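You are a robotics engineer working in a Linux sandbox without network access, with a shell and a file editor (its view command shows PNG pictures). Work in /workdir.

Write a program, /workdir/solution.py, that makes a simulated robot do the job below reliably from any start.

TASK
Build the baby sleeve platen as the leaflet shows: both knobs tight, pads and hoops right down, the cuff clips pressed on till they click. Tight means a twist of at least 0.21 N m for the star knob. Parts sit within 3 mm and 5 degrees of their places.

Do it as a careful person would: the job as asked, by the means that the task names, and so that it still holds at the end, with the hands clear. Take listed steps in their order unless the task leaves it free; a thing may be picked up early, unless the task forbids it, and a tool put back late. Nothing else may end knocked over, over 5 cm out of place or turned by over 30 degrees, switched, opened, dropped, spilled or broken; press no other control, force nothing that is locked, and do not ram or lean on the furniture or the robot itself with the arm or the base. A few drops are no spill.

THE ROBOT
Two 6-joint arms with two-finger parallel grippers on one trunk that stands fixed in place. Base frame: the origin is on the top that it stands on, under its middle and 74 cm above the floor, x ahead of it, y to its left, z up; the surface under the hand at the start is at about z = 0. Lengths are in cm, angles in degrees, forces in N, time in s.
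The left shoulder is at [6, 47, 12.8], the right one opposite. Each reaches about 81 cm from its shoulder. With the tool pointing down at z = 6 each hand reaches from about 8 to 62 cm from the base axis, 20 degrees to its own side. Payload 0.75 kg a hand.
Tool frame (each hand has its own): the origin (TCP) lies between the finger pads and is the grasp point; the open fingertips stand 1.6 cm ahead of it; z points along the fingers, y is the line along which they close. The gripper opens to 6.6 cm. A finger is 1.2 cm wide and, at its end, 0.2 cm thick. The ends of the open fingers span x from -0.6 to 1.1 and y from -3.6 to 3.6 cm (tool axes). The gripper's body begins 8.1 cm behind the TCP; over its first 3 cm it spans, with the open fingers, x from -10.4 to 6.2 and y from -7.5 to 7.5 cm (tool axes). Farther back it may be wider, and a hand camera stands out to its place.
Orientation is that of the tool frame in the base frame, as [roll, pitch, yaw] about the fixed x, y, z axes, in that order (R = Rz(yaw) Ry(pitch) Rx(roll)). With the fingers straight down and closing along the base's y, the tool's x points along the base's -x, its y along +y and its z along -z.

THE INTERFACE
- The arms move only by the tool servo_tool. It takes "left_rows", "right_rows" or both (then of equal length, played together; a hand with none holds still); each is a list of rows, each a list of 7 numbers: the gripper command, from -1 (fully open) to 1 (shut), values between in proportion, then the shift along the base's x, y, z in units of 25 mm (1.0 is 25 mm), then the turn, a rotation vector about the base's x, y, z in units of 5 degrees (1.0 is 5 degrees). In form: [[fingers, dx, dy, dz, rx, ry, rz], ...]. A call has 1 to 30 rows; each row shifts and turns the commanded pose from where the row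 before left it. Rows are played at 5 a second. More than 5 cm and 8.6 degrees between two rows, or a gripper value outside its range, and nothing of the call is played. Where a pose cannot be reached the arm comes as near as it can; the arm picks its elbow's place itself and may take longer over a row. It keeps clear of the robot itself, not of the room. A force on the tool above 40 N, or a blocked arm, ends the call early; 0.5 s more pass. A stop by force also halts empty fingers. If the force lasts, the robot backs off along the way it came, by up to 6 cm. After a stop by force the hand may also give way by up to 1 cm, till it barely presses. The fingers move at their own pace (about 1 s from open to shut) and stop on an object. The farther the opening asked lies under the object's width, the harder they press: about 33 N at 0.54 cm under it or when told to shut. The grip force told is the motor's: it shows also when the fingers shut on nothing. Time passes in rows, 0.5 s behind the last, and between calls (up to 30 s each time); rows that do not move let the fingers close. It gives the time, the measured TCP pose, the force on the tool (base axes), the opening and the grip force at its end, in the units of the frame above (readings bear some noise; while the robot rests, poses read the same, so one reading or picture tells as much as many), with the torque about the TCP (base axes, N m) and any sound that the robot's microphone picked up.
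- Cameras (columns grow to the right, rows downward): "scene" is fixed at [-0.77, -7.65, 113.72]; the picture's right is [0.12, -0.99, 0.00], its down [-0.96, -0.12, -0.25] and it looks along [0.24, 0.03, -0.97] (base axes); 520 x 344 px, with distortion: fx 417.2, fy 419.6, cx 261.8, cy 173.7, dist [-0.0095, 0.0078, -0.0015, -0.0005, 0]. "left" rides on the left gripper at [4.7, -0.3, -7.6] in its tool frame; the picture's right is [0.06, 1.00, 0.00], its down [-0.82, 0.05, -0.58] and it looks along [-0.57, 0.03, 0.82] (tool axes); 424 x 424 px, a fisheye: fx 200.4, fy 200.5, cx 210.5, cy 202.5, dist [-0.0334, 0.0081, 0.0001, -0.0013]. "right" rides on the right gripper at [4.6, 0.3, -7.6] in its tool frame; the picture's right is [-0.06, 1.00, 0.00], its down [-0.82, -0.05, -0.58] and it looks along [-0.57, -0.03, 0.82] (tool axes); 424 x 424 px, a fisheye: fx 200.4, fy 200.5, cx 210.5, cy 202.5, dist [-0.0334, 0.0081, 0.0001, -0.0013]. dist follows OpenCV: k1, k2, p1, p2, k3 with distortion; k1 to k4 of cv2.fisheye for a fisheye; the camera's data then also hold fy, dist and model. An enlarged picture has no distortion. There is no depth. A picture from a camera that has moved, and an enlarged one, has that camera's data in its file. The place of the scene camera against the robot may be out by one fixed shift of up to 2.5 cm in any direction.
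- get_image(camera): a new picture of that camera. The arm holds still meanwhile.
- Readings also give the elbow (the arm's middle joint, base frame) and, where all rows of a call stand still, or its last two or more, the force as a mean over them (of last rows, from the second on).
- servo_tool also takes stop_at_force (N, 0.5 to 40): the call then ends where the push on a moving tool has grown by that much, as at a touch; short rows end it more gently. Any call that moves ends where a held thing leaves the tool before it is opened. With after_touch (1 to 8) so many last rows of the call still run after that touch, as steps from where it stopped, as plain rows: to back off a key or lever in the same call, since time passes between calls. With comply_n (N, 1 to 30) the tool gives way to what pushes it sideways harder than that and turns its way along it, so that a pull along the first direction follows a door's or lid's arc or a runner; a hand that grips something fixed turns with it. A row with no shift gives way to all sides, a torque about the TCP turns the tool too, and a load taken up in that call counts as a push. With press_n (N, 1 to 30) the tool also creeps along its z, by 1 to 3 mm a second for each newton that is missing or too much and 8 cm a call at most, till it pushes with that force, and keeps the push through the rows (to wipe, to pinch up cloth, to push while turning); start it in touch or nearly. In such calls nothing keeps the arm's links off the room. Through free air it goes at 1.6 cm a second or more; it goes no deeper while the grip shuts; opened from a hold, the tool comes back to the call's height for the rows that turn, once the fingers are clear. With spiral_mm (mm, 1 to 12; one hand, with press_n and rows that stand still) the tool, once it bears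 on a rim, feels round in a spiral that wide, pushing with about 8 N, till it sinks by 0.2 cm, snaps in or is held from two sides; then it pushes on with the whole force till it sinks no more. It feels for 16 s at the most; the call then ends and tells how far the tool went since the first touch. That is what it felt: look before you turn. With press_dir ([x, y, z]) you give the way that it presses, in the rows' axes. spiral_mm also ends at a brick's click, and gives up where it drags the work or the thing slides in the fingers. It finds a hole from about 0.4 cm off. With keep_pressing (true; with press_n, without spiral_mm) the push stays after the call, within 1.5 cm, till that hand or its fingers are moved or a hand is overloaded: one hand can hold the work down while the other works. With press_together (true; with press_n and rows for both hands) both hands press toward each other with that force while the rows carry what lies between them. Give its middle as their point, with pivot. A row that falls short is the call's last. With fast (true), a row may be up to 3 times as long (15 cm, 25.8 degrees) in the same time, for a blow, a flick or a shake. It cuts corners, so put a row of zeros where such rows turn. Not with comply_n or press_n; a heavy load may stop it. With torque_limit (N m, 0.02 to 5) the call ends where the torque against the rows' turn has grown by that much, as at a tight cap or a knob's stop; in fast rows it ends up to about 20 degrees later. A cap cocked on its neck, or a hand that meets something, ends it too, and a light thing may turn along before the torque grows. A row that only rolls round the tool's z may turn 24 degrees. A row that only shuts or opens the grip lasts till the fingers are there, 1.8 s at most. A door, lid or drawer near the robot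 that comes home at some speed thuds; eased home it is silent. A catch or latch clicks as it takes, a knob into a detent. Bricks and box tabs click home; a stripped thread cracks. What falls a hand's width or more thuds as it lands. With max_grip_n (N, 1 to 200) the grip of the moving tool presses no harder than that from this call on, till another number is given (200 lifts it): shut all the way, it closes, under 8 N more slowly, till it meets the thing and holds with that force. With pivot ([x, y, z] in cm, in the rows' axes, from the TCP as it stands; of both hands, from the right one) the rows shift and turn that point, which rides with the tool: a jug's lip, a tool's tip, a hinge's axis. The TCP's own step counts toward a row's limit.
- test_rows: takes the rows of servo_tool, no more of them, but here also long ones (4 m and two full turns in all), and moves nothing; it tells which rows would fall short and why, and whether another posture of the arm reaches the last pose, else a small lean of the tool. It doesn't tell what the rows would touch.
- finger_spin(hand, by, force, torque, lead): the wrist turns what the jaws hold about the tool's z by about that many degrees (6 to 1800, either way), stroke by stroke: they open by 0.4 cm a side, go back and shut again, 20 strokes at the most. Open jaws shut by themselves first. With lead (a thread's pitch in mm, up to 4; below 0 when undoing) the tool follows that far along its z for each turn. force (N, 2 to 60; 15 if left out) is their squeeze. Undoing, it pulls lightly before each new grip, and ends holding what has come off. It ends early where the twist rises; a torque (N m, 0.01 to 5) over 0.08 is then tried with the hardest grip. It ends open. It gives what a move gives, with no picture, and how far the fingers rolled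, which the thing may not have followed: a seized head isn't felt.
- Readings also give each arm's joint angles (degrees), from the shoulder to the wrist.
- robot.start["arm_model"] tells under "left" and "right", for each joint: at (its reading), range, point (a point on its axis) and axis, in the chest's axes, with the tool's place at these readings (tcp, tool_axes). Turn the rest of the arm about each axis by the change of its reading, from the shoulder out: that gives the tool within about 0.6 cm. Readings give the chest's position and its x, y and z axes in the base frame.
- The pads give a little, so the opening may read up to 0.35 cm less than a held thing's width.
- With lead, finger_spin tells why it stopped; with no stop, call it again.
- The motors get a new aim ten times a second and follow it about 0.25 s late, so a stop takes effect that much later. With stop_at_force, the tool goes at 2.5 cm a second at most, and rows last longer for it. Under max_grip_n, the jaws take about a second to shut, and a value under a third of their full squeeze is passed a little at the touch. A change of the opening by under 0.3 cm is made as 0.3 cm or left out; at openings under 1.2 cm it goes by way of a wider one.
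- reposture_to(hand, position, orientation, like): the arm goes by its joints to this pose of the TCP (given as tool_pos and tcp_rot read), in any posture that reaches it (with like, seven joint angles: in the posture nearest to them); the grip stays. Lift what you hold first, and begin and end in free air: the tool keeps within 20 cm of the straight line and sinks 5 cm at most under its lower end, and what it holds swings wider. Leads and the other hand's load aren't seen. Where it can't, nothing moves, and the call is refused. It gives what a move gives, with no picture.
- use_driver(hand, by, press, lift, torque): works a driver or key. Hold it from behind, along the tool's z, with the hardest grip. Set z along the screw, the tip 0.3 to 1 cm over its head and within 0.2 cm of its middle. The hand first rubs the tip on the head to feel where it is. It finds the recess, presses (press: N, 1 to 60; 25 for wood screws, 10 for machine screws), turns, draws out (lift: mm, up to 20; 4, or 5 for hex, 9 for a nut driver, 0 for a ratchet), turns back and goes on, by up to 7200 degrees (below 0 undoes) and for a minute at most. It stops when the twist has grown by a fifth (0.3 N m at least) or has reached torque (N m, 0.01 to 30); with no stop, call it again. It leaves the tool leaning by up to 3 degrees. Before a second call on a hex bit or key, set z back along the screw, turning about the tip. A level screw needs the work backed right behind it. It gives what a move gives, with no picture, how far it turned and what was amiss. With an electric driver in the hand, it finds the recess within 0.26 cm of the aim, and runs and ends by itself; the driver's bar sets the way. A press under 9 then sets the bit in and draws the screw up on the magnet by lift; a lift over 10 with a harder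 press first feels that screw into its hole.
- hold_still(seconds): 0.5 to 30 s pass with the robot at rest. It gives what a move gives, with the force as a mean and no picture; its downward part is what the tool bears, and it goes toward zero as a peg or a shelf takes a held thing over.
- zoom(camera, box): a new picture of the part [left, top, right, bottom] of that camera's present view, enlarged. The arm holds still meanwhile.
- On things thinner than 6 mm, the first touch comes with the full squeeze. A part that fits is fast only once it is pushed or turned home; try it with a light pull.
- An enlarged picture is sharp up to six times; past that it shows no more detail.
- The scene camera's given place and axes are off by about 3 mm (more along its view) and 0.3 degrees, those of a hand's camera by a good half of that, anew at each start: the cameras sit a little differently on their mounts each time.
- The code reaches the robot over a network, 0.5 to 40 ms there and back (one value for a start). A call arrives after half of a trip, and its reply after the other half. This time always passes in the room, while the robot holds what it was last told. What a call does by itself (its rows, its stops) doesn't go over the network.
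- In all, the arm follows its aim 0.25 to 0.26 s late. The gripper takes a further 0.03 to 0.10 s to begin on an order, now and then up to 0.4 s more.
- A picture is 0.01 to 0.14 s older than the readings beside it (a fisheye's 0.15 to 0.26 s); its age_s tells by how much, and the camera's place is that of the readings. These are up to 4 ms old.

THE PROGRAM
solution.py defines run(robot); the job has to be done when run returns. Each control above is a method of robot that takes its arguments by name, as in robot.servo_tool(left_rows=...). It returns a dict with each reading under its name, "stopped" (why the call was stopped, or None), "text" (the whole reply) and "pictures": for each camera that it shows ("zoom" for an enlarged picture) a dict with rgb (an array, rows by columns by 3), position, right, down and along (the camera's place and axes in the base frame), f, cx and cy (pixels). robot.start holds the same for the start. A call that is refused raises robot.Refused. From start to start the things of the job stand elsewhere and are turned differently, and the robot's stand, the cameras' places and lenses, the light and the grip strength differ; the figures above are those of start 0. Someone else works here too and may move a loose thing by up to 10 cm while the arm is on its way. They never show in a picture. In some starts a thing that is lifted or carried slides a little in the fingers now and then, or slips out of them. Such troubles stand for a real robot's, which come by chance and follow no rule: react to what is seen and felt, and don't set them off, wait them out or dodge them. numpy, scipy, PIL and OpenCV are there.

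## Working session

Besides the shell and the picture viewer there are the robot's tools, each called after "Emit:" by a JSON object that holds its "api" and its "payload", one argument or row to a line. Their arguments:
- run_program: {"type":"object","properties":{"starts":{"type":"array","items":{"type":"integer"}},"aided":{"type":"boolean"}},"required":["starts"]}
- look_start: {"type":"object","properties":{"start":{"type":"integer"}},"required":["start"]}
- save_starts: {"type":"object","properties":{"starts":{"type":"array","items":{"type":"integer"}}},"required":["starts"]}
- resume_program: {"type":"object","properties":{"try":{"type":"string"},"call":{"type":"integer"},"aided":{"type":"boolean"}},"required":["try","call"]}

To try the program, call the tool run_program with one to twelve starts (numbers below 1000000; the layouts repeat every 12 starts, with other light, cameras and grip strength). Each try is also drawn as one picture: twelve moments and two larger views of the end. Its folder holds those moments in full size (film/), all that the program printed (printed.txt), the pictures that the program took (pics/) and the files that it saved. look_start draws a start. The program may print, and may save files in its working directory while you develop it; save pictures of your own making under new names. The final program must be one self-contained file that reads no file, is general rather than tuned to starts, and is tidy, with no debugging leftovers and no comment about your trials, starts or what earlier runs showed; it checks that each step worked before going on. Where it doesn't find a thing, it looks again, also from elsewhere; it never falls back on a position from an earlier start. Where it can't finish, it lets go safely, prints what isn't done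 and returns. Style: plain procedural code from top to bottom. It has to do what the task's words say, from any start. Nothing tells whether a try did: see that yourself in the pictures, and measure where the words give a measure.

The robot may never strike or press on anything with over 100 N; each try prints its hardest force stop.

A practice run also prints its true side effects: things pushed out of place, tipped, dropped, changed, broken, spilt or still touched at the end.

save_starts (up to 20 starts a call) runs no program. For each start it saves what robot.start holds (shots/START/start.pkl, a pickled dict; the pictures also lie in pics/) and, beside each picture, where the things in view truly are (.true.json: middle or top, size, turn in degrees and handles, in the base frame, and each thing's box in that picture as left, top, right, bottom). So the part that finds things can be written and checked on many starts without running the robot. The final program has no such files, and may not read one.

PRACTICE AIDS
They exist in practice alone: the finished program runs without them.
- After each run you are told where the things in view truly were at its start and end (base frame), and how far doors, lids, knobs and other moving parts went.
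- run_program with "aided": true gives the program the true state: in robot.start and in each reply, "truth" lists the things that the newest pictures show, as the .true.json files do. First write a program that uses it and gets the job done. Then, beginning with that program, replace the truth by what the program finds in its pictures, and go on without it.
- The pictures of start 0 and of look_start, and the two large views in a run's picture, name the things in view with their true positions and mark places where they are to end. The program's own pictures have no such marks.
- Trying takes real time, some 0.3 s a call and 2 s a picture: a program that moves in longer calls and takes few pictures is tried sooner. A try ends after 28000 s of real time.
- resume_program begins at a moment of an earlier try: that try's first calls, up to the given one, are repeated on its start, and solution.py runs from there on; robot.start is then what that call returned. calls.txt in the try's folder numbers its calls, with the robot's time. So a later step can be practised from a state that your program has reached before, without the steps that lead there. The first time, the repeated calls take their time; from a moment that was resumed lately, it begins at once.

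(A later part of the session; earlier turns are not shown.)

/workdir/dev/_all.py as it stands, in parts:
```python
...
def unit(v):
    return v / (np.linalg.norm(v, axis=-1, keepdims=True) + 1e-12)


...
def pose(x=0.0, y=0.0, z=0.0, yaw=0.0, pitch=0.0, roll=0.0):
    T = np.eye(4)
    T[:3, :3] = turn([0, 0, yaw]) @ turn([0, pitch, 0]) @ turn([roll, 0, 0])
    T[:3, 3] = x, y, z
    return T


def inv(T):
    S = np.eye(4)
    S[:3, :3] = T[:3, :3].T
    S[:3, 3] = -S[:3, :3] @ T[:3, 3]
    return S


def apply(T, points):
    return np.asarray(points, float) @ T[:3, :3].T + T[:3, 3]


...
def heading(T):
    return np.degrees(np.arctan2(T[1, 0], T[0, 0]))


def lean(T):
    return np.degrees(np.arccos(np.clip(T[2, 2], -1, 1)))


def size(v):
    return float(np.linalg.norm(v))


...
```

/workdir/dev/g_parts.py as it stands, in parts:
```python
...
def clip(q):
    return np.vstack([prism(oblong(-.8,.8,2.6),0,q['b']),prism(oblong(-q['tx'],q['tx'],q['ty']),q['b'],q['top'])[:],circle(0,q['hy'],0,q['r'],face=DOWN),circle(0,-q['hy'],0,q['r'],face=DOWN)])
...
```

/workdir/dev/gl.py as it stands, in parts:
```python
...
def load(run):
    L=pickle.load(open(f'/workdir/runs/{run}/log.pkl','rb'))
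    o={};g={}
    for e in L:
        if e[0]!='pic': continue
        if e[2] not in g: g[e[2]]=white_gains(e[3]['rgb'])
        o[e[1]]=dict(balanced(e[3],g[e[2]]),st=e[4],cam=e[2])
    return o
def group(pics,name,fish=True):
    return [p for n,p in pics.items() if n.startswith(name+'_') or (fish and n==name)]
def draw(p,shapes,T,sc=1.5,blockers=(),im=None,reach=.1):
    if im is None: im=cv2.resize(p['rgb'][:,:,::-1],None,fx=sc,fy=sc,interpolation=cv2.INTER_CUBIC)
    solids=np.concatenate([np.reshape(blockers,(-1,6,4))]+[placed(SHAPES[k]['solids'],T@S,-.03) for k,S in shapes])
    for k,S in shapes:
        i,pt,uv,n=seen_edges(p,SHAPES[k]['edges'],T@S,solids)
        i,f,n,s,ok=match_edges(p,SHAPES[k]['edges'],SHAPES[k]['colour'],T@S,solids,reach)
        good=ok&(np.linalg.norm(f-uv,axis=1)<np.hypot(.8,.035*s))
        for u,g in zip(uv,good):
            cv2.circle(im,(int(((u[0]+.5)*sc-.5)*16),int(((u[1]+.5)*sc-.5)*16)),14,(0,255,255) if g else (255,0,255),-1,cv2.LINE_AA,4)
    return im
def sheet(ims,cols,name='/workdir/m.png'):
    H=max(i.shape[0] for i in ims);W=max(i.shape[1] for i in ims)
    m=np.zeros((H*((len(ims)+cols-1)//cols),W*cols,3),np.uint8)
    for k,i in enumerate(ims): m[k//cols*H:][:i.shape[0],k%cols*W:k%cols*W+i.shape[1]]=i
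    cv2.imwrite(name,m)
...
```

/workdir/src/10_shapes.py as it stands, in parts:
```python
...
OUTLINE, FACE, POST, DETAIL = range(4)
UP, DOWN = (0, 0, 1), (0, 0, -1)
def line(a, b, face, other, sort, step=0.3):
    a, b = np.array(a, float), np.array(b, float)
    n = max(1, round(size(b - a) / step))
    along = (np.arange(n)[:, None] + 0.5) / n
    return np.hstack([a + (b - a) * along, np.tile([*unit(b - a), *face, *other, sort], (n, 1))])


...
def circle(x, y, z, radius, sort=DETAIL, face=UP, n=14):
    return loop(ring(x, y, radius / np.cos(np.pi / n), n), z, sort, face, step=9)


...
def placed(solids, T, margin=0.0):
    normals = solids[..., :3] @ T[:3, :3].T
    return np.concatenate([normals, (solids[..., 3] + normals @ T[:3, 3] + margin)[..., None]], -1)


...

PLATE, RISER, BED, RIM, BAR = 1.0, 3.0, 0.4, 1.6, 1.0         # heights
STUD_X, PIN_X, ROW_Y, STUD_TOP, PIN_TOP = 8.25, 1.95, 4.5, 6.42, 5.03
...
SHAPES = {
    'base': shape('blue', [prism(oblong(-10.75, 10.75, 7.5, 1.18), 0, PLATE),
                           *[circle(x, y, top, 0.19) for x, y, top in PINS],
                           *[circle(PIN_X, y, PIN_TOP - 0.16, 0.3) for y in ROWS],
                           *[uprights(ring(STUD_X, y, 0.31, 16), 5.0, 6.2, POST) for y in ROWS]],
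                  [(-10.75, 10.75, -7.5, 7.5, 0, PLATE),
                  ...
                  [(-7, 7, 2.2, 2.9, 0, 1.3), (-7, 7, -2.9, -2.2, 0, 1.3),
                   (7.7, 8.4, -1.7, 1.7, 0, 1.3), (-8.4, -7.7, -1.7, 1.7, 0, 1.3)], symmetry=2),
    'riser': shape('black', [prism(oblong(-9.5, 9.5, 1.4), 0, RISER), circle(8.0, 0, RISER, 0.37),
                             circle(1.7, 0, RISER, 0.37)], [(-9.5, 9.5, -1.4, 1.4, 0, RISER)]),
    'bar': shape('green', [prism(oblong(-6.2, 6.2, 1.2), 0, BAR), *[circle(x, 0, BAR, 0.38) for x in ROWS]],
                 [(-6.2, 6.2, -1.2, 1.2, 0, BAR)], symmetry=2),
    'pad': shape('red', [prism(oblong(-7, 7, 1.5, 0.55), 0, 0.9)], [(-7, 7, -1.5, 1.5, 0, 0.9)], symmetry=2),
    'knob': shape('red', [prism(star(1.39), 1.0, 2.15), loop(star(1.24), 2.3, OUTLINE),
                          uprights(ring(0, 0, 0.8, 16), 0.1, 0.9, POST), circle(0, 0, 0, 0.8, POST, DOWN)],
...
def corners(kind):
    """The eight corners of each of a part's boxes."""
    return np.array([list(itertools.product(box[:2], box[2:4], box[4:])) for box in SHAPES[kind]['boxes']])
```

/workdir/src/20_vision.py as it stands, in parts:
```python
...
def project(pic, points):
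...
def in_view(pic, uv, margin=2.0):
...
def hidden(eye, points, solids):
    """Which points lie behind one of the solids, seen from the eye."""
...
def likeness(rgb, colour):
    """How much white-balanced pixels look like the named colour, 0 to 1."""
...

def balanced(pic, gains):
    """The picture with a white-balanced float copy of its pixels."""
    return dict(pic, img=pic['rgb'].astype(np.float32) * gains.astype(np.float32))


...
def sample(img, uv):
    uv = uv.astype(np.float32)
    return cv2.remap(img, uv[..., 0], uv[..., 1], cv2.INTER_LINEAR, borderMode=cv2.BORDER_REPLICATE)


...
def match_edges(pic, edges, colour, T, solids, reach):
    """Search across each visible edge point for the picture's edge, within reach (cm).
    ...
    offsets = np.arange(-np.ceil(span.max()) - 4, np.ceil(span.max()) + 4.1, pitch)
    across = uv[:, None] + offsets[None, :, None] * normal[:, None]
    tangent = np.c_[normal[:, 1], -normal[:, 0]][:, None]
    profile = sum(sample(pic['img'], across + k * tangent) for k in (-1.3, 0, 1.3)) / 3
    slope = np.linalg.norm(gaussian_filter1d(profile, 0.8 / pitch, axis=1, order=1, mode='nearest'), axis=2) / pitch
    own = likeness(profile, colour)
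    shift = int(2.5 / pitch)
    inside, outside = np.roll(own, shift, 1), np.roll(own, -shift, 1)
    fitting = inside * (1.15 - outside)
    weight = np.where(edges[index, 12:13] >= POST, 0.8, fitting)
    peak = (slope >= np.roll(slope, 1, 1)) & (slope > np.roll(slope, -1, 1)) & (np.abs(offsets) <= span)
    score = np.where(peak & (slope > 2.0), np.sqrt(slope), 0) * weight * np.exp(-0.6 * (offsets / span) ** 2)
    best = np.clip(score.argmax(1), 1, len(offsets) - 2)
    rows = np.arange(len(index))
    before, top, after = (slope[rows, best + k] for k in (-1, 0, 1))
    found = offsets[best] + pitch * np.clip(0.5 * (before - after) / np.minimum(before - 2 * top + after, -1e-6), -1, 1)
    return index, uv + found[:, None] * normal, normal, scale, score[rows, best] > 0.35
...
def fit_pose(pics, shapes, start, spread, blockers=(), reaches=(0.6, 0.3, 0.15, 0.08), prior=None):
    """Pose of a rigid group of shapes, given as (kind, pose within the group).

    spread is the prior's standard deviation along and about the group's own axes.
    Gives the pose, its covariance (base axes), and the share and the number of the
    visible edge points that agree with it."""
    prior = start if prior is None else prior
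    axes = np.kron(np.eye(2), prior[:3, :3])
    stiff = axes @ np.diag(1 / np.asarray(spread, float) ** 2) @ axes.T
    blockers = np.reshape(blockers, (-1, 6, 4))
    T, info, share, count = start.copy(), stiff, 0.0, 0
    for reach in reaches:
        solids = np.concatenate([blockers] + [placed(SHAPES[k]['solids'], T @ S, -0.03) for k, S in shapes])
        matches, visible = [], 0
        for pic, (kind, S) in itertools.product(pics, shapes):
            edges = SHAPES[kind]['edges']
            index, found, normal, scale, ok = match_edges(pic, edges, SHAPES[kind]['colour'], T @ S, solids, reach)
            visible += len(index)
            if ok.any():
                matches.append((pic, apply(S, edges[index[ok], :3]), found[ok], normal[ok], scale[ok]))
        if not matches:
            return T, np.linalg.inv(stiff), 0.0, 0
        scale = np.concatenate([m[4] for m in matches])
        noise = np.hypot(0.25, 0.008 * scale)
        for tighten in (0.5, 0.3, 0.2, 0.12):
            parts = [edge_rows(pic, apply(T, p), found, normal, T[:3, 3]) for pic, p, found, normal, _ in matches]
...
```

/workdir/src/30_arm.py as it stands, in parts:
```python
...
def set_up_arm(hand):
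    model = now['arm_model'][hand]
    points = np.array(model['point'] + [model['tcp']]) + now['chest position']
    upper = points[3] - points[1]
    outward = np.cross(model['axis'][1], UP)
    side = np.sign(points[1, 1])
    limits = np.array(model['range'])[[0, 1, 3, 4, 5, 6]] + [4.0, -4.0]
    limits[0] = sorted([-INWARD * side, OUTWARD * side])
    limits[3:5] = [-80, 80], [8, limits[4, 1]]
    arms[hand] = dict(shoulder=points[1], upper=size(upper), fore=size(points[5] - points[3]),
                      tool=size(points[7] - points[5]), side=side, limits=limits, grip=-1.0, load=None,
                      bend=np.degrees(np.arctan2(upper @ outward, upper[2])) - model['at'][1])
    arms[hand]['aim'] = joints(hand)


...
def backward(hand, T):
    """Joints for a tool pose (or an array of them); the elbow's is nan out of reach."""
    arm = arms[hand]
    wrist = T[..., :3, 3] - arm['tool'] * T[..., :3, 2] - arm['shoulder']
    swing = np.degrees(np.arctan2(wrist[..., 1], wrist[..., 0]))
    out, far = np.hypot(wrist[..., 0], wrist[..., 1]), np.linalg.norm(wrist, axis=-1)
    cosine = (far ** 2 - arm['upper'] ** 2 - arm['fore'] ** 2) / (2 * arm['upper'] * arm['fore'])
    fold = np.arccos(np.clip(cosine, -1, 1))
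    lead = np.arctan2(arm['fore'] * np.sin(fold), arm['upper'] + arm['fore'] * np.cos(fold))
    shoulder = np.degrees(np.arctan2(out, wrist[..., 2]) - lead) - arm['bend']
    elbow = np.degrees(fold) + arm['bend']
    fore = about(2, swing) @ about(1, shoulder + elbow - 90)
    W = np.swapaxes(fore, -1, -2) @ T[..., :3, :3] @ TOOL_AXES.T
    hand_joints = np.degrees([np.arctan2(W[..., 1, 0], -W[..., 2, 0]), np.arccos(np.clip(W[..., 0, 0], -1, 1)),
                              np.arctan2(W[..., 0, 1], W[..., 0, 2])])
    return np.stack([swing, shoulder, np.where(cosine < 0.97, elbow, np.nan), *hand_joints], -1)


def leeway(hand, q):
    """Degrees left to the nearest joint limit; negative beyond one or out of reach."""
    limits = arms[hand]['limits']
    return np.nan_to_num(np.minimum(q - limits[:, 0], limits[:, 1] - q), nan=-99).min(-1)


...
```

View /workdir/m.png

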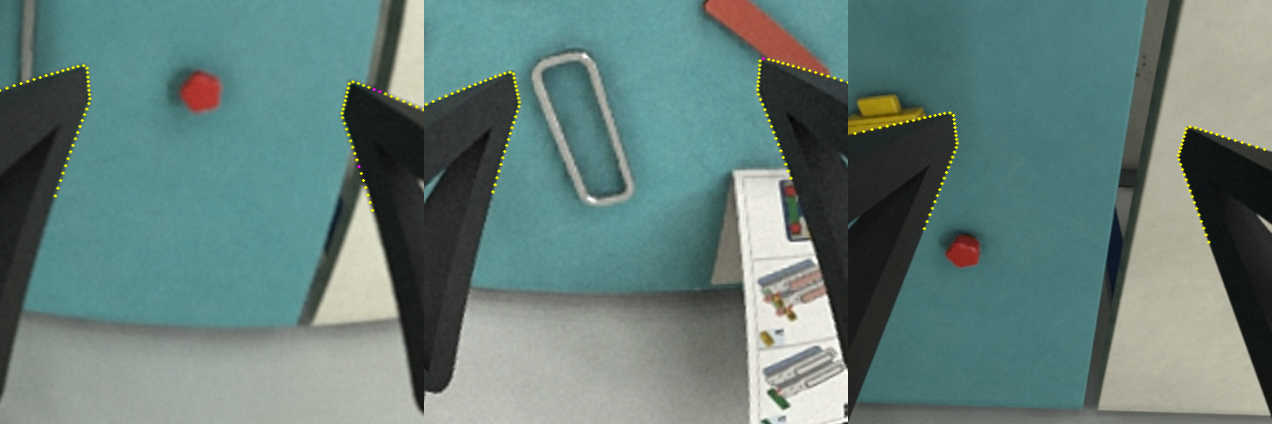

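```bash
cd /workdir
python3 - <<'E'
s=open('src/30_arm.py').read()
s=s.replace("np.where(cosine < 0.97, elbow, np.nan)","elbow").replace("Joints for a tool pose (or an array of them); the elbow's is nan out of reach.","Joints for a tool pose (or an array of them); out of reach, the elbow comes out straight.")
s=s.replace("np.nan_to_num(np.minimum(q - limits[:, 0], limits[:, 1] - q), nan=-99).min(-1)","np.minimum(q - limits[:, 0], limits[:, 1] - q).min(-1)")
s=s.replace("limits[3:5] = [-80, 80], [8, limits[4, 1]]","limits[2, 0], limits[3], limits[4, 0] = 25, [-80, 80], 8")
open('src/30_arm.py','w').write(s)
s=open('src/20_vision.py').read()
s=s.replace('''    spread is the prior's standard deviation along and about the group's own axes.
    Gives the pose, its covariance (base axes), and the share and the number of the
    visible edge points that agree with it."""
    prior = start if prior is None else prior
    axes = np.kron(np.eye(2), prior[:3, :3])
    stiff = axes @ np.diag(1 / np.asarray(spread, float) ** 2) @ axes.T
''','''    spread is the prior's standard deviation along and about the base axes.  Gives the
    pose, its covariance, and the share and the number of the visible edge points that
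    agree with it."""
    prior = start if prior is None else prior
    stiff = np.diag(1 / np.asarray(spread, float) ** 2)
''')
s=s.replace("fitting = inside * (1.15 - outside)","fitting = inside * (1.25 - outside)")
s=s.replace('''        solids = np.concatenate([blockers] + [placed(SHAPES[k]['solids'], T @ S, -0.03) for k, S in shapes])
''','''        own = [placed(SHAPES[kind]['solids'], T @ S, -0.03) for kind, S in shapes]
''').replace("match_edges(pic, edges, SHAPES[kind]['colour'], T @ S, solids, reach)\n            visible","match_edges(pic, edges, SHAPES[kind]['colour'], T @ S, solids, reach)\n            visible").replace("            edges = SHAPES[kind]['edges']\n","            edges, solids = SHAPES[kind]['edges'], np.concatenate([pic['robot'], blockers, *own])\n")
s+='''# ---------------------------------------------------------------- finding things

GRID = 0.3      # cell size of the views from above


def middle(kind):
    points = corners(kind).reshape(-1, 3)
    return (points.min(0) + points.max(0)) / 2


def laid(kind, T):
    """The nearest pose in which the part lies on the table."""
    rests = [rest @ pose(yaw=180 * k) for rest in SHAPES[kind]['rests'] for k in range(min(SHAPES[kind]['symmetry'], 2))]
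    rest = max(rests, key=lambda R: round(R[2, :3] @ T[2, :3], 6))
    M = T[:3, :3] @ rest[:3, :3].T
    S = pose(yaw=np.degrees(np.arctan2(M[1, 0] - M[0, 1], M[0, 0] + M[1, 1]))) @ rest
    S[:2, 3] += (apply(T, middle(kind)) - apply(S, middle(kind)))[:2]
    return S


def top_view(pics, low, high, height, blockers):
    """Colours of a level plane on a grid from low to high, and where they are known."""
    x, y = np.meshgrid(*(np.arange(a, b, GRID) for a, b in zip(low, high)), indexing='ij')
    points = np.stack([x, y, np.full_like(x, height)], -1)
    view, known = np.zeros(points.shape, np.float32), np.zeros(x.shape, bool)
    for pic in pics:
        uv = project(pic, points)
        seen = in_view(pic, uv) & ((points - pic['position']) @ pic['along'] > 1)
        view[seen] = sample(pic['img'], uv)[seen]
        known |= seen
    solids = np.concatenate([pics[0]['robot'], np.reshape(blockers, (-1, 6, 4))])
    known[::2, ::2] &= ~hidden(pics[0]['position'], points[::2, ::2].reshape(-1, 3), solids).reshape(x[::2, ::2].shape)
    return view, cv2.erode(known.astype(np.uint8), np.ones((2, 2), np.uint8)) > 0


def stencil(kind, T):
    """Weights for the part's footprint and for a band of ground round it, centred on the origin."""
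    outline = apply(T, corners(kind))[..., :2] / GRID
    half = np.ceil(np.abs(outline).max((0, 1)) + 2.2 / GRID).astype(int)
    inside = np.zeros(2 * half + 1, np.uint8)
    for box in outline:
        cv2.fillConvexPoly(inside, cv2.convexHull(np.round((box + half)[:, ::-1] * 16).astype(np.int32)), 1, shift=4)
    away = cv2.distanceTransform(1 - inside, cv2.DIST_L2, 3) * GRID
    return [(mask / mask.sum()).astype(np.float32) for mask in (inside, (away > 0.7) & (away < 2.0))]


def likely_poses(pics, kind, low, high, blockers, count):
    """Poses on the table at which the colours suit the part, best first."""
    shape = SHAPES[kind]
    view, known = top_view(pics, low, high, shape['boxes'][0, 4:].mean(), blockers)
    ground = np.maximum(likeness(view, 'teal'), likeness(view, 'blue') * (kind != 'base'))
    maps = [np.where(known, m, 0.45).astype(np.float32) for m in (likeness(view, shape['colour']), ground)]
    step = np.clip(60 / np.abs(shape['boxes']).max(), 4, 18)
    turns = [pose(yaw=yaw) @ rest for rest in shape['rests'] for yaw in np.arange(0, 360, step)]
    best, which = np.zeros(known.shape, np.float32), np.zeros(known.shape, int)
    for k, T in enumerate(turns):
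        score = np.prod([cv2.filter2D(m, -1, w, borderType=cv2.BORDER_REPLICATE) for m, w in zip(maps, stencil(kind, T))], 0)
        which[score > best] = k
        best = np.maximum(best, score)
    found = []
    while len(found) < count and best.max() > (0.1 if kind == 'base' else 0.27):
        i, j = np.unravel_index(best.argmax(), best.shape)
        found.append(pose(low[0] + i * GRID, low[1] + j * GRID) @ turns[which[i, j]])
        cv2.circle(best, (int(j), int(i)), int(max(2.5, 0.3 * np.abs(shape['boxes']).max()) / GRID), 0, -1)
    return found


def variants(kind, T):
    """Poses that look much like T from above."""
    centre = pose(*apply(T, middle(kind))[:2])
    yaws = (0, 24, 48) if kind == 'knob' else (0, 180)
    return [centre @ pose(yaw=yaw) @ inv(centre) @ T for yaw in yaws]


def find(pics, shapes, low, high, blockers, count, spread):
    """Up to count groups of these shapes that lie between low and high, as (share, pose), best first."""
    kind, fits = shapes[0][0], []
    for T in likely_poses(pics, kind, low, high, blockers, count + 3):
        tries = [fit_pose(pics, shapes, S, spread, blockers, (1.2, 0.6, 0.3, 0.15, 0.1)) for S in variants(kind, T)]
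        T, _, share, number = max(tries, key=lambda fit: fit[2])
        if share > 0.45 and number > 20:
            fits.append((share, T))
    found = []
    for share, T in sorted(fits, key=lambda fit: -fit[0]):
        if all(size(apply(T, middle(kind)) - apply(S, middle(kind))) > 2.3 for _, S in found):
            found.append((share, T))
    return found[:count]


'''
s=s.replace('''def balanced(pic, gains):
    """The picture with a white-balanced float copy of its pixels."""
    return dict(pic, img=pic['rgb'].astype(np.float32) * gains.astype(np.float32))
''','''def balanced(pic, gains, robot=()):
    """The picture with a white-balanced copy of its pixels, and the robot's solids in its way."""
    return dict(pic, img=(pic['rgb'] * gains).astype(np.float32), robot=np.reshape(robot, (-1, 6, 4)))
''')
open('src/20_vision.py','w').write(s)
s=open('src/10_shapes.py').read()
s=s.replace('''symmetry=2),
}
''','''symmetry=2),
    'leaflet': shape('metal', [line((-21, 0, 0), (21, 0, 0), SHEET, (0, -0.34, -0.94), FACE, 1.0),
                               *[line((x, 0, 0), (x, 9.65, 26.5), SHEET, (x / 21, 0, 0), FACE, 1.0) for x in (21, -21)]],
                     [(-21, 21, 0, 3, -0.2, -0.1)]),
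    'fingers': shape('black', [finger_edges(1), finger_edges(-1)], [(0, 0.1, 0, 0.1, -40, -39)]),
}
''')
s=s.replace('''PLATE, RISER, BED''','''def finger_corner(side, across, outer, back, opening):
    """A point on one of a finger's four long edges, so far back from its tip (tool frame)."""
    x = 0.855 + 0.236 * back if across > 0 else -0.132 - 0.254 * back
    y = 0.176 + 0.305 * back if outer > 0 else 0.044 * back
    return np.array([x, side * (opening / 2 + y), TIP - back])


def finger_edges(side):
    """Outline edges of the end of an open finger."""
    def at(across, outer, back):
        return finger_corner(side, across, outer, back, OPEN)
    flank = {1: unit(np.array([1, 0, 0.236])), -1: unit(np.array([-1, 0, 0.254]))}
    face = {1: unit(np.array([0, side, 0.305])), -1: unit(np.array([0, -side, -0.044]))}
    return np.vstack([*[line(at(a, b, 0), at(a, b, 3), flank[a], face[b], OUTLINE, 0.2) for a in flank for b in face],
                      line(at(1, -1, 0), at(-1, -1, 0), face[-1], UP, OUTLINE, 0.13)])


TIP, OPEN = 1.6, 6.6                                          # fingertips ahead of the TCP; widest opening
SHEET = (0, -0.94, 0.34)                                      # the way the leaflet faces
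PLATE, RISER, BED''')
open('src/10_shapes.py','w').write(s)
s=open('dev/gl.py').read()
s=s.replace("solids=np.concatenate([np.reshape(blockers,(-1,6,4))]","solids=np.concatenate([p['robot'],np.reshape(blockers,(-1,6,4))]")
open('dev/gl.py','w').write(s)
E
cat > dev/t_find.py <<'E'
from gl import *
import time,json
ims=[]
for run in sys.argv[1:]:
    P=load(run);pics=group(P,'s1');t=time.time()
    block_=[];im=cv2.resize(pics[0]['rgb'][:,:,::-1],None,fx=1.7,fy=1.7)
    for kind,n in (('base',1),('leaflet',1),('bed',2),('hoop',2),('riser',2),('bar',1),('pad',2),('knob',2),('clip',2)):
        z=1.5 if kind=='base' else .3
        F=find(pics,[(kind,pose())],(-14,-66),(76,66),block_,n+(kind!='base'),(1,1,z,.3,.3,10))
        print(kind,['%.2f %s %.0f l%.0f'%(s,apply(T,middle(kind)).round(1),heading(T),lean(T)) for s,T in F],round(time.time()-t,1))
        for s,T in F[:n]:
            draw(pics[0],[(kind,pose())],T,1.7,im=im)
            block_+=list(placed(SHAPES[kind]['solids'],T))
        if kind=='base':
            for p in pics: p['position']=p['position']-[0,0,F[0][1][2,3]]
    ims.append(im)
sheet(ims,2)
E
python3 dev/t_find.py 017_start1 017_start4
```

```text
base ['0.86 [19.   7.2  2. ] 40 l1'] 1.1
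leaflet ['0.74 [ 49.  -56.6  -0.2] 180 l0', '0.71 [ 36.9 -56.5  -0.1] 180 l0'] 2.2
bed ['0.90 [  9.8 -26.3   0.3] 122 l0', '0.64 [ 14.2 -33.3   0.5] -58 l0', '0.59 [  8.1 -23.5   0.4] 122 l0'] 3.7
hoop ['0.89 [ 39.6 -22.4   1. ] -87 l0', '0.80 [41.6 33.9  0.9] 51 l0', '0.49 [ 11.8 -29.6   0.5] 121 l0'] 4.9
riser ['0.96 [ 26.9 -17.7   1.2] -66 l1', '0.63 [ -1.9 -18.3   1.5] 81 l0', '0.60 [ -2.5 -21.7   1.6] 81 l0'] 6.1
bar ['0.98 [44.2  1.   0.4] -107 l0', '0.63 [43.4 -1.3  0.4] -107 l0'] 7.1
pad ['1.00 [35.8 -3.4  0. ] 89 l0', '0.96 [38.  15.2  0.1] 90 l0', '0.76 [35.6 -5.8  0.2] 89 l0'] 8.2
knob ['0.92 [41.2 47.9  1. ] 73 l0', '0.89 [ 48.  -36.6   1.1] 15 l0', '0.62 [37.3 10.3  1.1] 19 l0'] 9.1
clip ['0.92 [20.  50.6  0.7] 100 l90', '0.83 [ 26.6 -34.7   0.7] -176 l90'] 9.9
base ['0.88 [22.4  4.6  3.9] -86 l0'] 1.0
leaflet ['0.67 [56.4  2.7 -0.3] -92 l0'] 2.1
bed ['0.91 [ 2.4 22.3  0.4] 114 l0', '0.83 [  8.3 -28.5   0.7] -52 l1', '0.54 [ 5.9 14.4  0.2] -66 l0'] 3.6
hoop ['0.79 [ 35.2 -21.4   0.6] -91 l1', '0.72 [28.5 34.3  0.6] 78 l0', '0.56 [ 4.4 18.3  0.8] 116 l0'] 4.8
riser ['1.00 [45.7 32.2  1.5] -107 l0', '0.95 [ 28.3 -23.4   1.5] -85 l0', '0.68 [ 28.5 -26.8   1.5] 95 l0'] 6.1
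bar ['0.97 [37.6 16.1  0.5] -88 l0', '0.49 [37.7 13.6  0.4] -88 l0'] 7.1
pad ['1.00 [ 44.8 -15.9   0.1] 86 l0', '1.00 [47.9 12.   0.2] 83 l0', '0.75 [47.6  9.7  0.3] 83 l0'] 8.2
knob ['0.97 [ 59.5 -28.8   1.1] 33 l0', '0.84 [41.  46.2  1.1] 10 l0', '0.55 [ 44.  -20.8   1.1] 84 l0'] 9.0
clip ['0.74 [ 24.2 -42.2   0.7] 14 l90', '0.51 [24.3 47.4  1.3] 63 l0'] 9.8
```

```bash
cd /workdir; ls; ls src dev; wc -l src/*
```

```text
dev
m.png
m2.png
m_scene.png
mont.py
pics
runs
shots
solution.py
src
start0
dev:
_all.py
baseT.pkl
bedT.pkl
c0.py
e1.py
e2.py
e3.py
e4.py
e5.py
e6.py
e7.py
e8.py
explib.py
g_base.py
g_fing.py
g_fing2.py
g_parts.py
geo0.py
gl.py
k0.py
ov0.py
p1.py
p2.py
p3.py
p4.py
t1.py
t_find.py
t_stud0.png
t_stud1.png
xl.py

src:
00_head.py
10_shapes.py
20_vision.py
30_arm.py
   78 src/00_head.py
  144 src/10_shapes.py
  278 src/20_vision.py
  141 src/30_arm.py
  641 total
```

```bash
cd /workdir; cat src/00_head.py src/10_shapes.py
```

```text
"""Build the baby sleeve platen.

The scene camera finds the parts; the hand cameras then measure every part, and the
place it goes to, by fitting its known edges.  Lengths are in cm, angles in degrees.
A pose is a 4 x 4 matrix; a part's own frame has its origin in the middle of its
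underside, and x along its length.
"""
import itertools

import cv2
import numpy as np
from scipy.ndimage import gaussian_filter1d
from scipy.spatial.transform import Rotation


# ---------------------------------------------------------------- poses

def unit(v):
    return v / (np.linalg.norm(v, axis=-1, keepdims=True) + 1e-12)


def turn(vector):
    """Rotation matrix of a rotation vector in degrees."""
    return cv2.Rodrigues(np.radians(np.asarray(vector, float)))[0]


def pose(x=0.0, y=0.0, z=0.0, yaw=0.0, pitch=0.0, roll=0.0):
    T = np.eye(4)
    T[:3, :3] = turn([0, 0, yaw]) @ turn([0, pitch, 0]) @ turn([roll, 0, 0])
    T[:3, 3] = x, y, z
    return T


def inv(T):
    S = np.eye(4)
    S[:3, :3] = T[:3, :3].T
    S[:3, 3] = -S[:3, :3] @ T[:3, 3]
    return S


def apply(T, points):
    return np.asarray(points, float) @ T[:3, :3].T + T[:3, 3]


def moved(T, step):
    """T shifted by step[:3] and turned about its own origin by step[3:] (base axes)."""
    S = T.copy()
    S[:3, :3] = turn(step[3:6]) @ T[:3, :3]
    S[:3, 3] += step[:3]
    return S


def raised(T, height):
    return moved(T, np.array([0, 0, height, 0, 0, 0.0]))


def gap(T, S):
    """The step that takes T to S."""
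    angle = Rotation.from_matrix(S[:3, :3] @ T[:3, :3].T).as_rotvec(degrees=True)
    return np.r_[S[:3, 3] - T[:3, 3], angle]


def heading(T):
    return np.degrees(np.arctan2(T[1, 0], T[0, 0]))


def lean(T):
    return np.degrees(np.arccos(np.clip(T[2, 2], -1, 1)))


def size(v):
    return float(np.linalg.norm(v))


def skew(v):
    return np.array([[0, -v[2], v[1]], [v[2], 0, -v[0]], [-v[1], v[0], 0]])


# ---------------------------------------------------------------- shapes
# An edge point is a row: place, tangent, the normals of its two faces, and its sort.
# OUTLINE points count only where the part ends against what lies behind it, FACE
# points whenever their first face is seen.  POST and DETAIL are the same two without
# a telling colour.

OUTLINE, FACE, POST, DETAIL = range(4)
UP, DOWN = (0, 0, 1), (0, 0, -1)


def line(a, b, face, other, sort, step=0.3):
    a, b = np.array(a, float), np.array(b, float)
    n = max(1, round(size(b - a) / step))
    along = (np.arange(n)[:, None] + 0.5) / n
    return np.hstack([a + (b - a) * along, np.tile([*unit(b - a), *face, *other, sort], (n, 1))])


def loop(corners, z, sort, face=UP, step=0.3, closed=True):
    """Level edges through the corners, with the material on their left."""
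    ends = zip(corners, np.roll(corners, -1, 0) if closed else corners[1:])
    return np.vstack([line((*a, z), (*b, z), face, unit(np.array([b[1] - a[1], a[0] - b[0], 0])), sort, step)
                      for a, b in ends])


def oblong(x0, x1, half, radius=0.0, radius_low=None):
    """Corners of a rounded rectangle, anticlockwise."""
    low = radius if radius_low is None else radius_low
    corners = []
    for k, (x, y, r) in enumerate([(x1, half, radius), (x0, half, low), (x0, -half, low), (x1, -half, radius)]):
        middle = np.array([x - r * (1 if k in (0, 3) else -1), y - r * np.sign(y)])
        for a in np.radians(90 * k + np.linspace(0, 90, 5 if r else 1)):
            corners.append(middle + r * np.array([np.cos(a), np.sin(a)]))
    return np.array(corners)


def ring(x, y, radius, n=14):
    a = np.arange(n) * 2 * np.pi / n
    return np.c_[x + radius * np.cos(a), y + radius * np.sin(a)]


def circle(x, y, z, radius, sort=DETAIL, face=UP, n=14):
    return loop(ring(x, y, radius / np.cos(np.pi / n), n), z, sort, face, step=9)


def uprights(corners, z0, z1, sort=OUTLINE, step=0.3):
    sides = np.roll(corners, -1, 0) - corners
    normals = unit(np.c_[sides[:, 1], -sides[:, 0], np.zeros(len(sides))])
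    return np.vstack([line((*c, z0), (*c, z1), n, m, sort, step)
                      for c, n, m in zip(corners, normals, np.roll(normals, 1, 0))])


def prism(corners, z0, z1, step=0.3):
    return np.vstack([loop(corners, z1, OUTLINE, UP, step), loop(corners, z0, OUTLINE, DOWN, step),
                      uprights(corners, z0, z1, OUTLINE, step)])


def block(x0, x1, y0, y1, z0, z1):
    """A convex solid as rows (normal, offset): inside is normal . p <= offset."""
    return np.c_[np.vstack([np.eye(3), -np.eye(3)]), [x1, y1, z1, -x0, -y0, -z0]]


def placed(solids, T, margin=0.0):
    normals = solids[..., :3] @ T[:3, :3].T
    return np.concatenate([normals, (solids[..., 3] + normals @ T[:3, 3] + margin)[..., None]], -1)


def shape(colour, edges, boxes, rests=(), symmetry=1):
    """A kind of part: its edges, the boxes that fill it, and the poses in which it can lie."""
    return dict(colour=colour, edges=np.vstack(edges), boxes=np.array(boxes, float), symmetry=symmetry,
                solids=np.array([block(*box) for box in boxes]), rests=[pose(), *rests])


def star(radius):
    a = np.arange(40) * np.pi / 20
    return (radius + 0.11 * np.cos(5 * a))[:, None] * np.c_[np.cos(a), np.sin(a)]


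def finger_corner(side, across, outer, back, opening):
    """A point on one of a finger's four long edges, so far back from its tip (tool frame)."""
    x = 0.855 + 0.236 * back if across > 0 else -0.132 - 0.254 * back
    y = 0.176 + 0.305 * back if outer > 0 else 0.044 * back
    return np.array([x, side * (opening / 2 + y), TIP - back])


def finger_edges(side):
    """Outline edges of the end of an open finger."""
    def at(across, outer, back):
        return finger_corner(side, across, outer, back, OPEN)
    flank = {1: unit(np.array([1, 0, 0.236])), -1: unit(np.array([-1, 0, 0.254]))}
    face = {1: unit(np.array([0, side, 0.305])), -1: unit(np.array([0, -side, -0.044]))}
    return np.vstack([*[line(at(a, b, 0), at(a, b, 3), flank[a], face[b], OUTLINE, 0.2) for a in flank for b in face],
                      line(at(1, -1, 0), at(-1, -1, 0), face[-1], UP, OUTLINE, 0.13)])


TIP, OPEN = 1.6, 6.6                                          # fingertips ahead of the TCP; widest opening
SHEET = (0, -0.94, 0.34)                                      # the way the leaflet faces
PLATE, RISER, BED, RIM, BAR = 1.0, 3.0, 0.4, 1.6, 1.0         # heights
STUD_X, PIN_X, ROW_Y, STUD_TOP, PIN_TOP = 8.25, 1.95, 4.5, 6.42, 5.03
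BED_HOLE, POCKET_X, PEG_X = 11.6, -4.4, 7.9                   # along a bed
ROWS = (ROW_Y, -ROW_Y)
PINS = [(x, y, top) for x, top in ((STUD_X, STUD_TOP), (PIN_X, PIN_TOP)) for y in ROWS]
BED_OUTLINE = np.vstack([[[13.1, -2.6], [13.1, 2.6], [4.31, 2.6]], oblong(-13.1, 4.3, 3.2, 0.52, 1.53), [[4.31, -2.6]]])

SHAPES = {
    'base': shape('blue', [prism(oblong(-10.75, 10.75, 7.5, 1.18), 0, PLATE),
                           *[circle(x, y, top, 0.19) for x, y, top in PINS],
                           *[circle(PIN_X, y, PIN_TOP - 0.16, 0.3) for y in ROWS],
                           *[uprights(ring(STUD_X, y, 0.31, 16), 5.0, 6.2, POST) for y in ROWS]],
                  [(-10.75, 10.75, -7.5, 7.5, 0, PLATE),
                   *[(x - 0.2, x + 0.2, y - 0.2, y + 0.2, PLATE, top - 0.2) for x, y, top in PINS]]),
    'bed': shape('metal', [loop(BED_OUTLINE, BED, FACE), circle(BED_HOLE, 0, BED, 0.37), circle(5.3, 0, BED, 0.37),
                           circle(PEG_X, 1.8, RIM, 0.14), circle(PEG_X, -1.8, RIM, 0.14),
                           loop(oblong(-11.87, 3.07, 1.95, 0.91), RIM, DETAIL, step=0.5),
                           loop(oblong(-11.56, 2.77, 1.665, 0.64)[::-1], RIM, DETAIL, step=0.5)],
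                 [(-13.1, 4.3, -3.2, 3.2, 0, BED), (4.3, 13.1, -2.6, 2.6, 0, BED), (-11.7, 2.9, -1.9, 1.9, BED, RIM),
                  (7.75, 8.05, 1.65, 1.95, BED, RIM), (7.75, 8.05, -1.95, -1.65, BED, RIM)]),
    'hoop': shape('metal', [loop(oblong(-8.4, 8.4, 2.9, 1.9), 1.3, FACE),
                            loop(oblong(-7.62, 7.62, 2.115, 1.06)[::-1], 1.15, FACE)],
                  [(-7, 7, 2.2, 2.9, 0, 1.3), (-7, 7, -2.9, -2.2, 0, 1.3),
                   (7.7, 8.4, -1.7, 1.7, 0, 1.3), (-8.4, -7.7, -1.7, 1.7, 0, 1.3)], symmetry=2),
    'riser': shape('black', [prism(oblong(-9.5, 9.5, 1.4), 0, RISER), circle(8.0, 0, RISER, 0.37),
                             circle(1.7, 0, RISER, 0.37)], [(-9.5, 9.5, -1.4, 1.4, 0, RISER)]),
    'bar': shape('green', [prism(oblong(-6.2, 6.2, 1.2), 0, BAR), *[circle(x, 0, BAR, 0.38) for x in ROWS]],
                 [(-6.2, 6.2, -1.2, 1.2, 0, BAR)], symmetry=2),
    'pad': shape('red', [prism(oblong(-7, 7, 1.5, 0.55), 0, 0.9)], [(-7, 7, -1.5, 1.5, 0, 0.9)], symmetry=2),
    'knob': shape('red', [prism(star(1.39), 1.0, 2.15), loop(star(1.24), 2.3, OUTLINE),
                          uprights(ring(0, 0, 0.8, 16), 0.1, 0.9, POST), circle(0, 0, 0, 0.8, POST, DOWN)],
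                  [(-1, 1, -1, 1, 1.0, 2.25), (-0.55, 0.55, -0.55, 0.55, 0, 1.0)], symmetry=5),
    'clip': shape('yellow', [prism(oblong(-0.8, 0.8, 2.6), 0, 1.6), prism(oblong(-0.38, 0.38, 1.23), 1.6, 2.78),
                             circle(0, 1.8, 0, 0.27, face=DOWN), circle(0, -1.8, 0, 0.27, face=DOWN)],
                  [(-0.8, 0.8, -2.6, 2.6, 0, 1.6), (-0.38, 0.38, -1.23, 1.23, 1.5, 2.78)],
                  rests=[pose(-1.2, 0, 0.8, pitch=90)], symmetry=2),
    'leaflet': shape('metal', [line((-21, 0, 0), (21, 0, 0), SHEET, (0, -0.34, -0.94), FACE, 1.0),
                               *[line((x, 0, 0), (x, 9.65, 26.5), SHEET, (x / 21, 0, 0), FACE, 1.0) for x in (21, -21)]],
                     [(-21, 21, 0, 3, -0.2, -0.1)]),
    'fingers': shape('black', [finger_edges(1), finger_edges(-1)], [(0, 0.1, 0, 0.1, -40, -39)]),
}


def corners(kind):
    """The eight corners of each of a part's boxes."""
    return np.array([list(itertools.product(box[:2], box[2:4], box[4:])) for box in SHAPES[kind]['boxes']])
```

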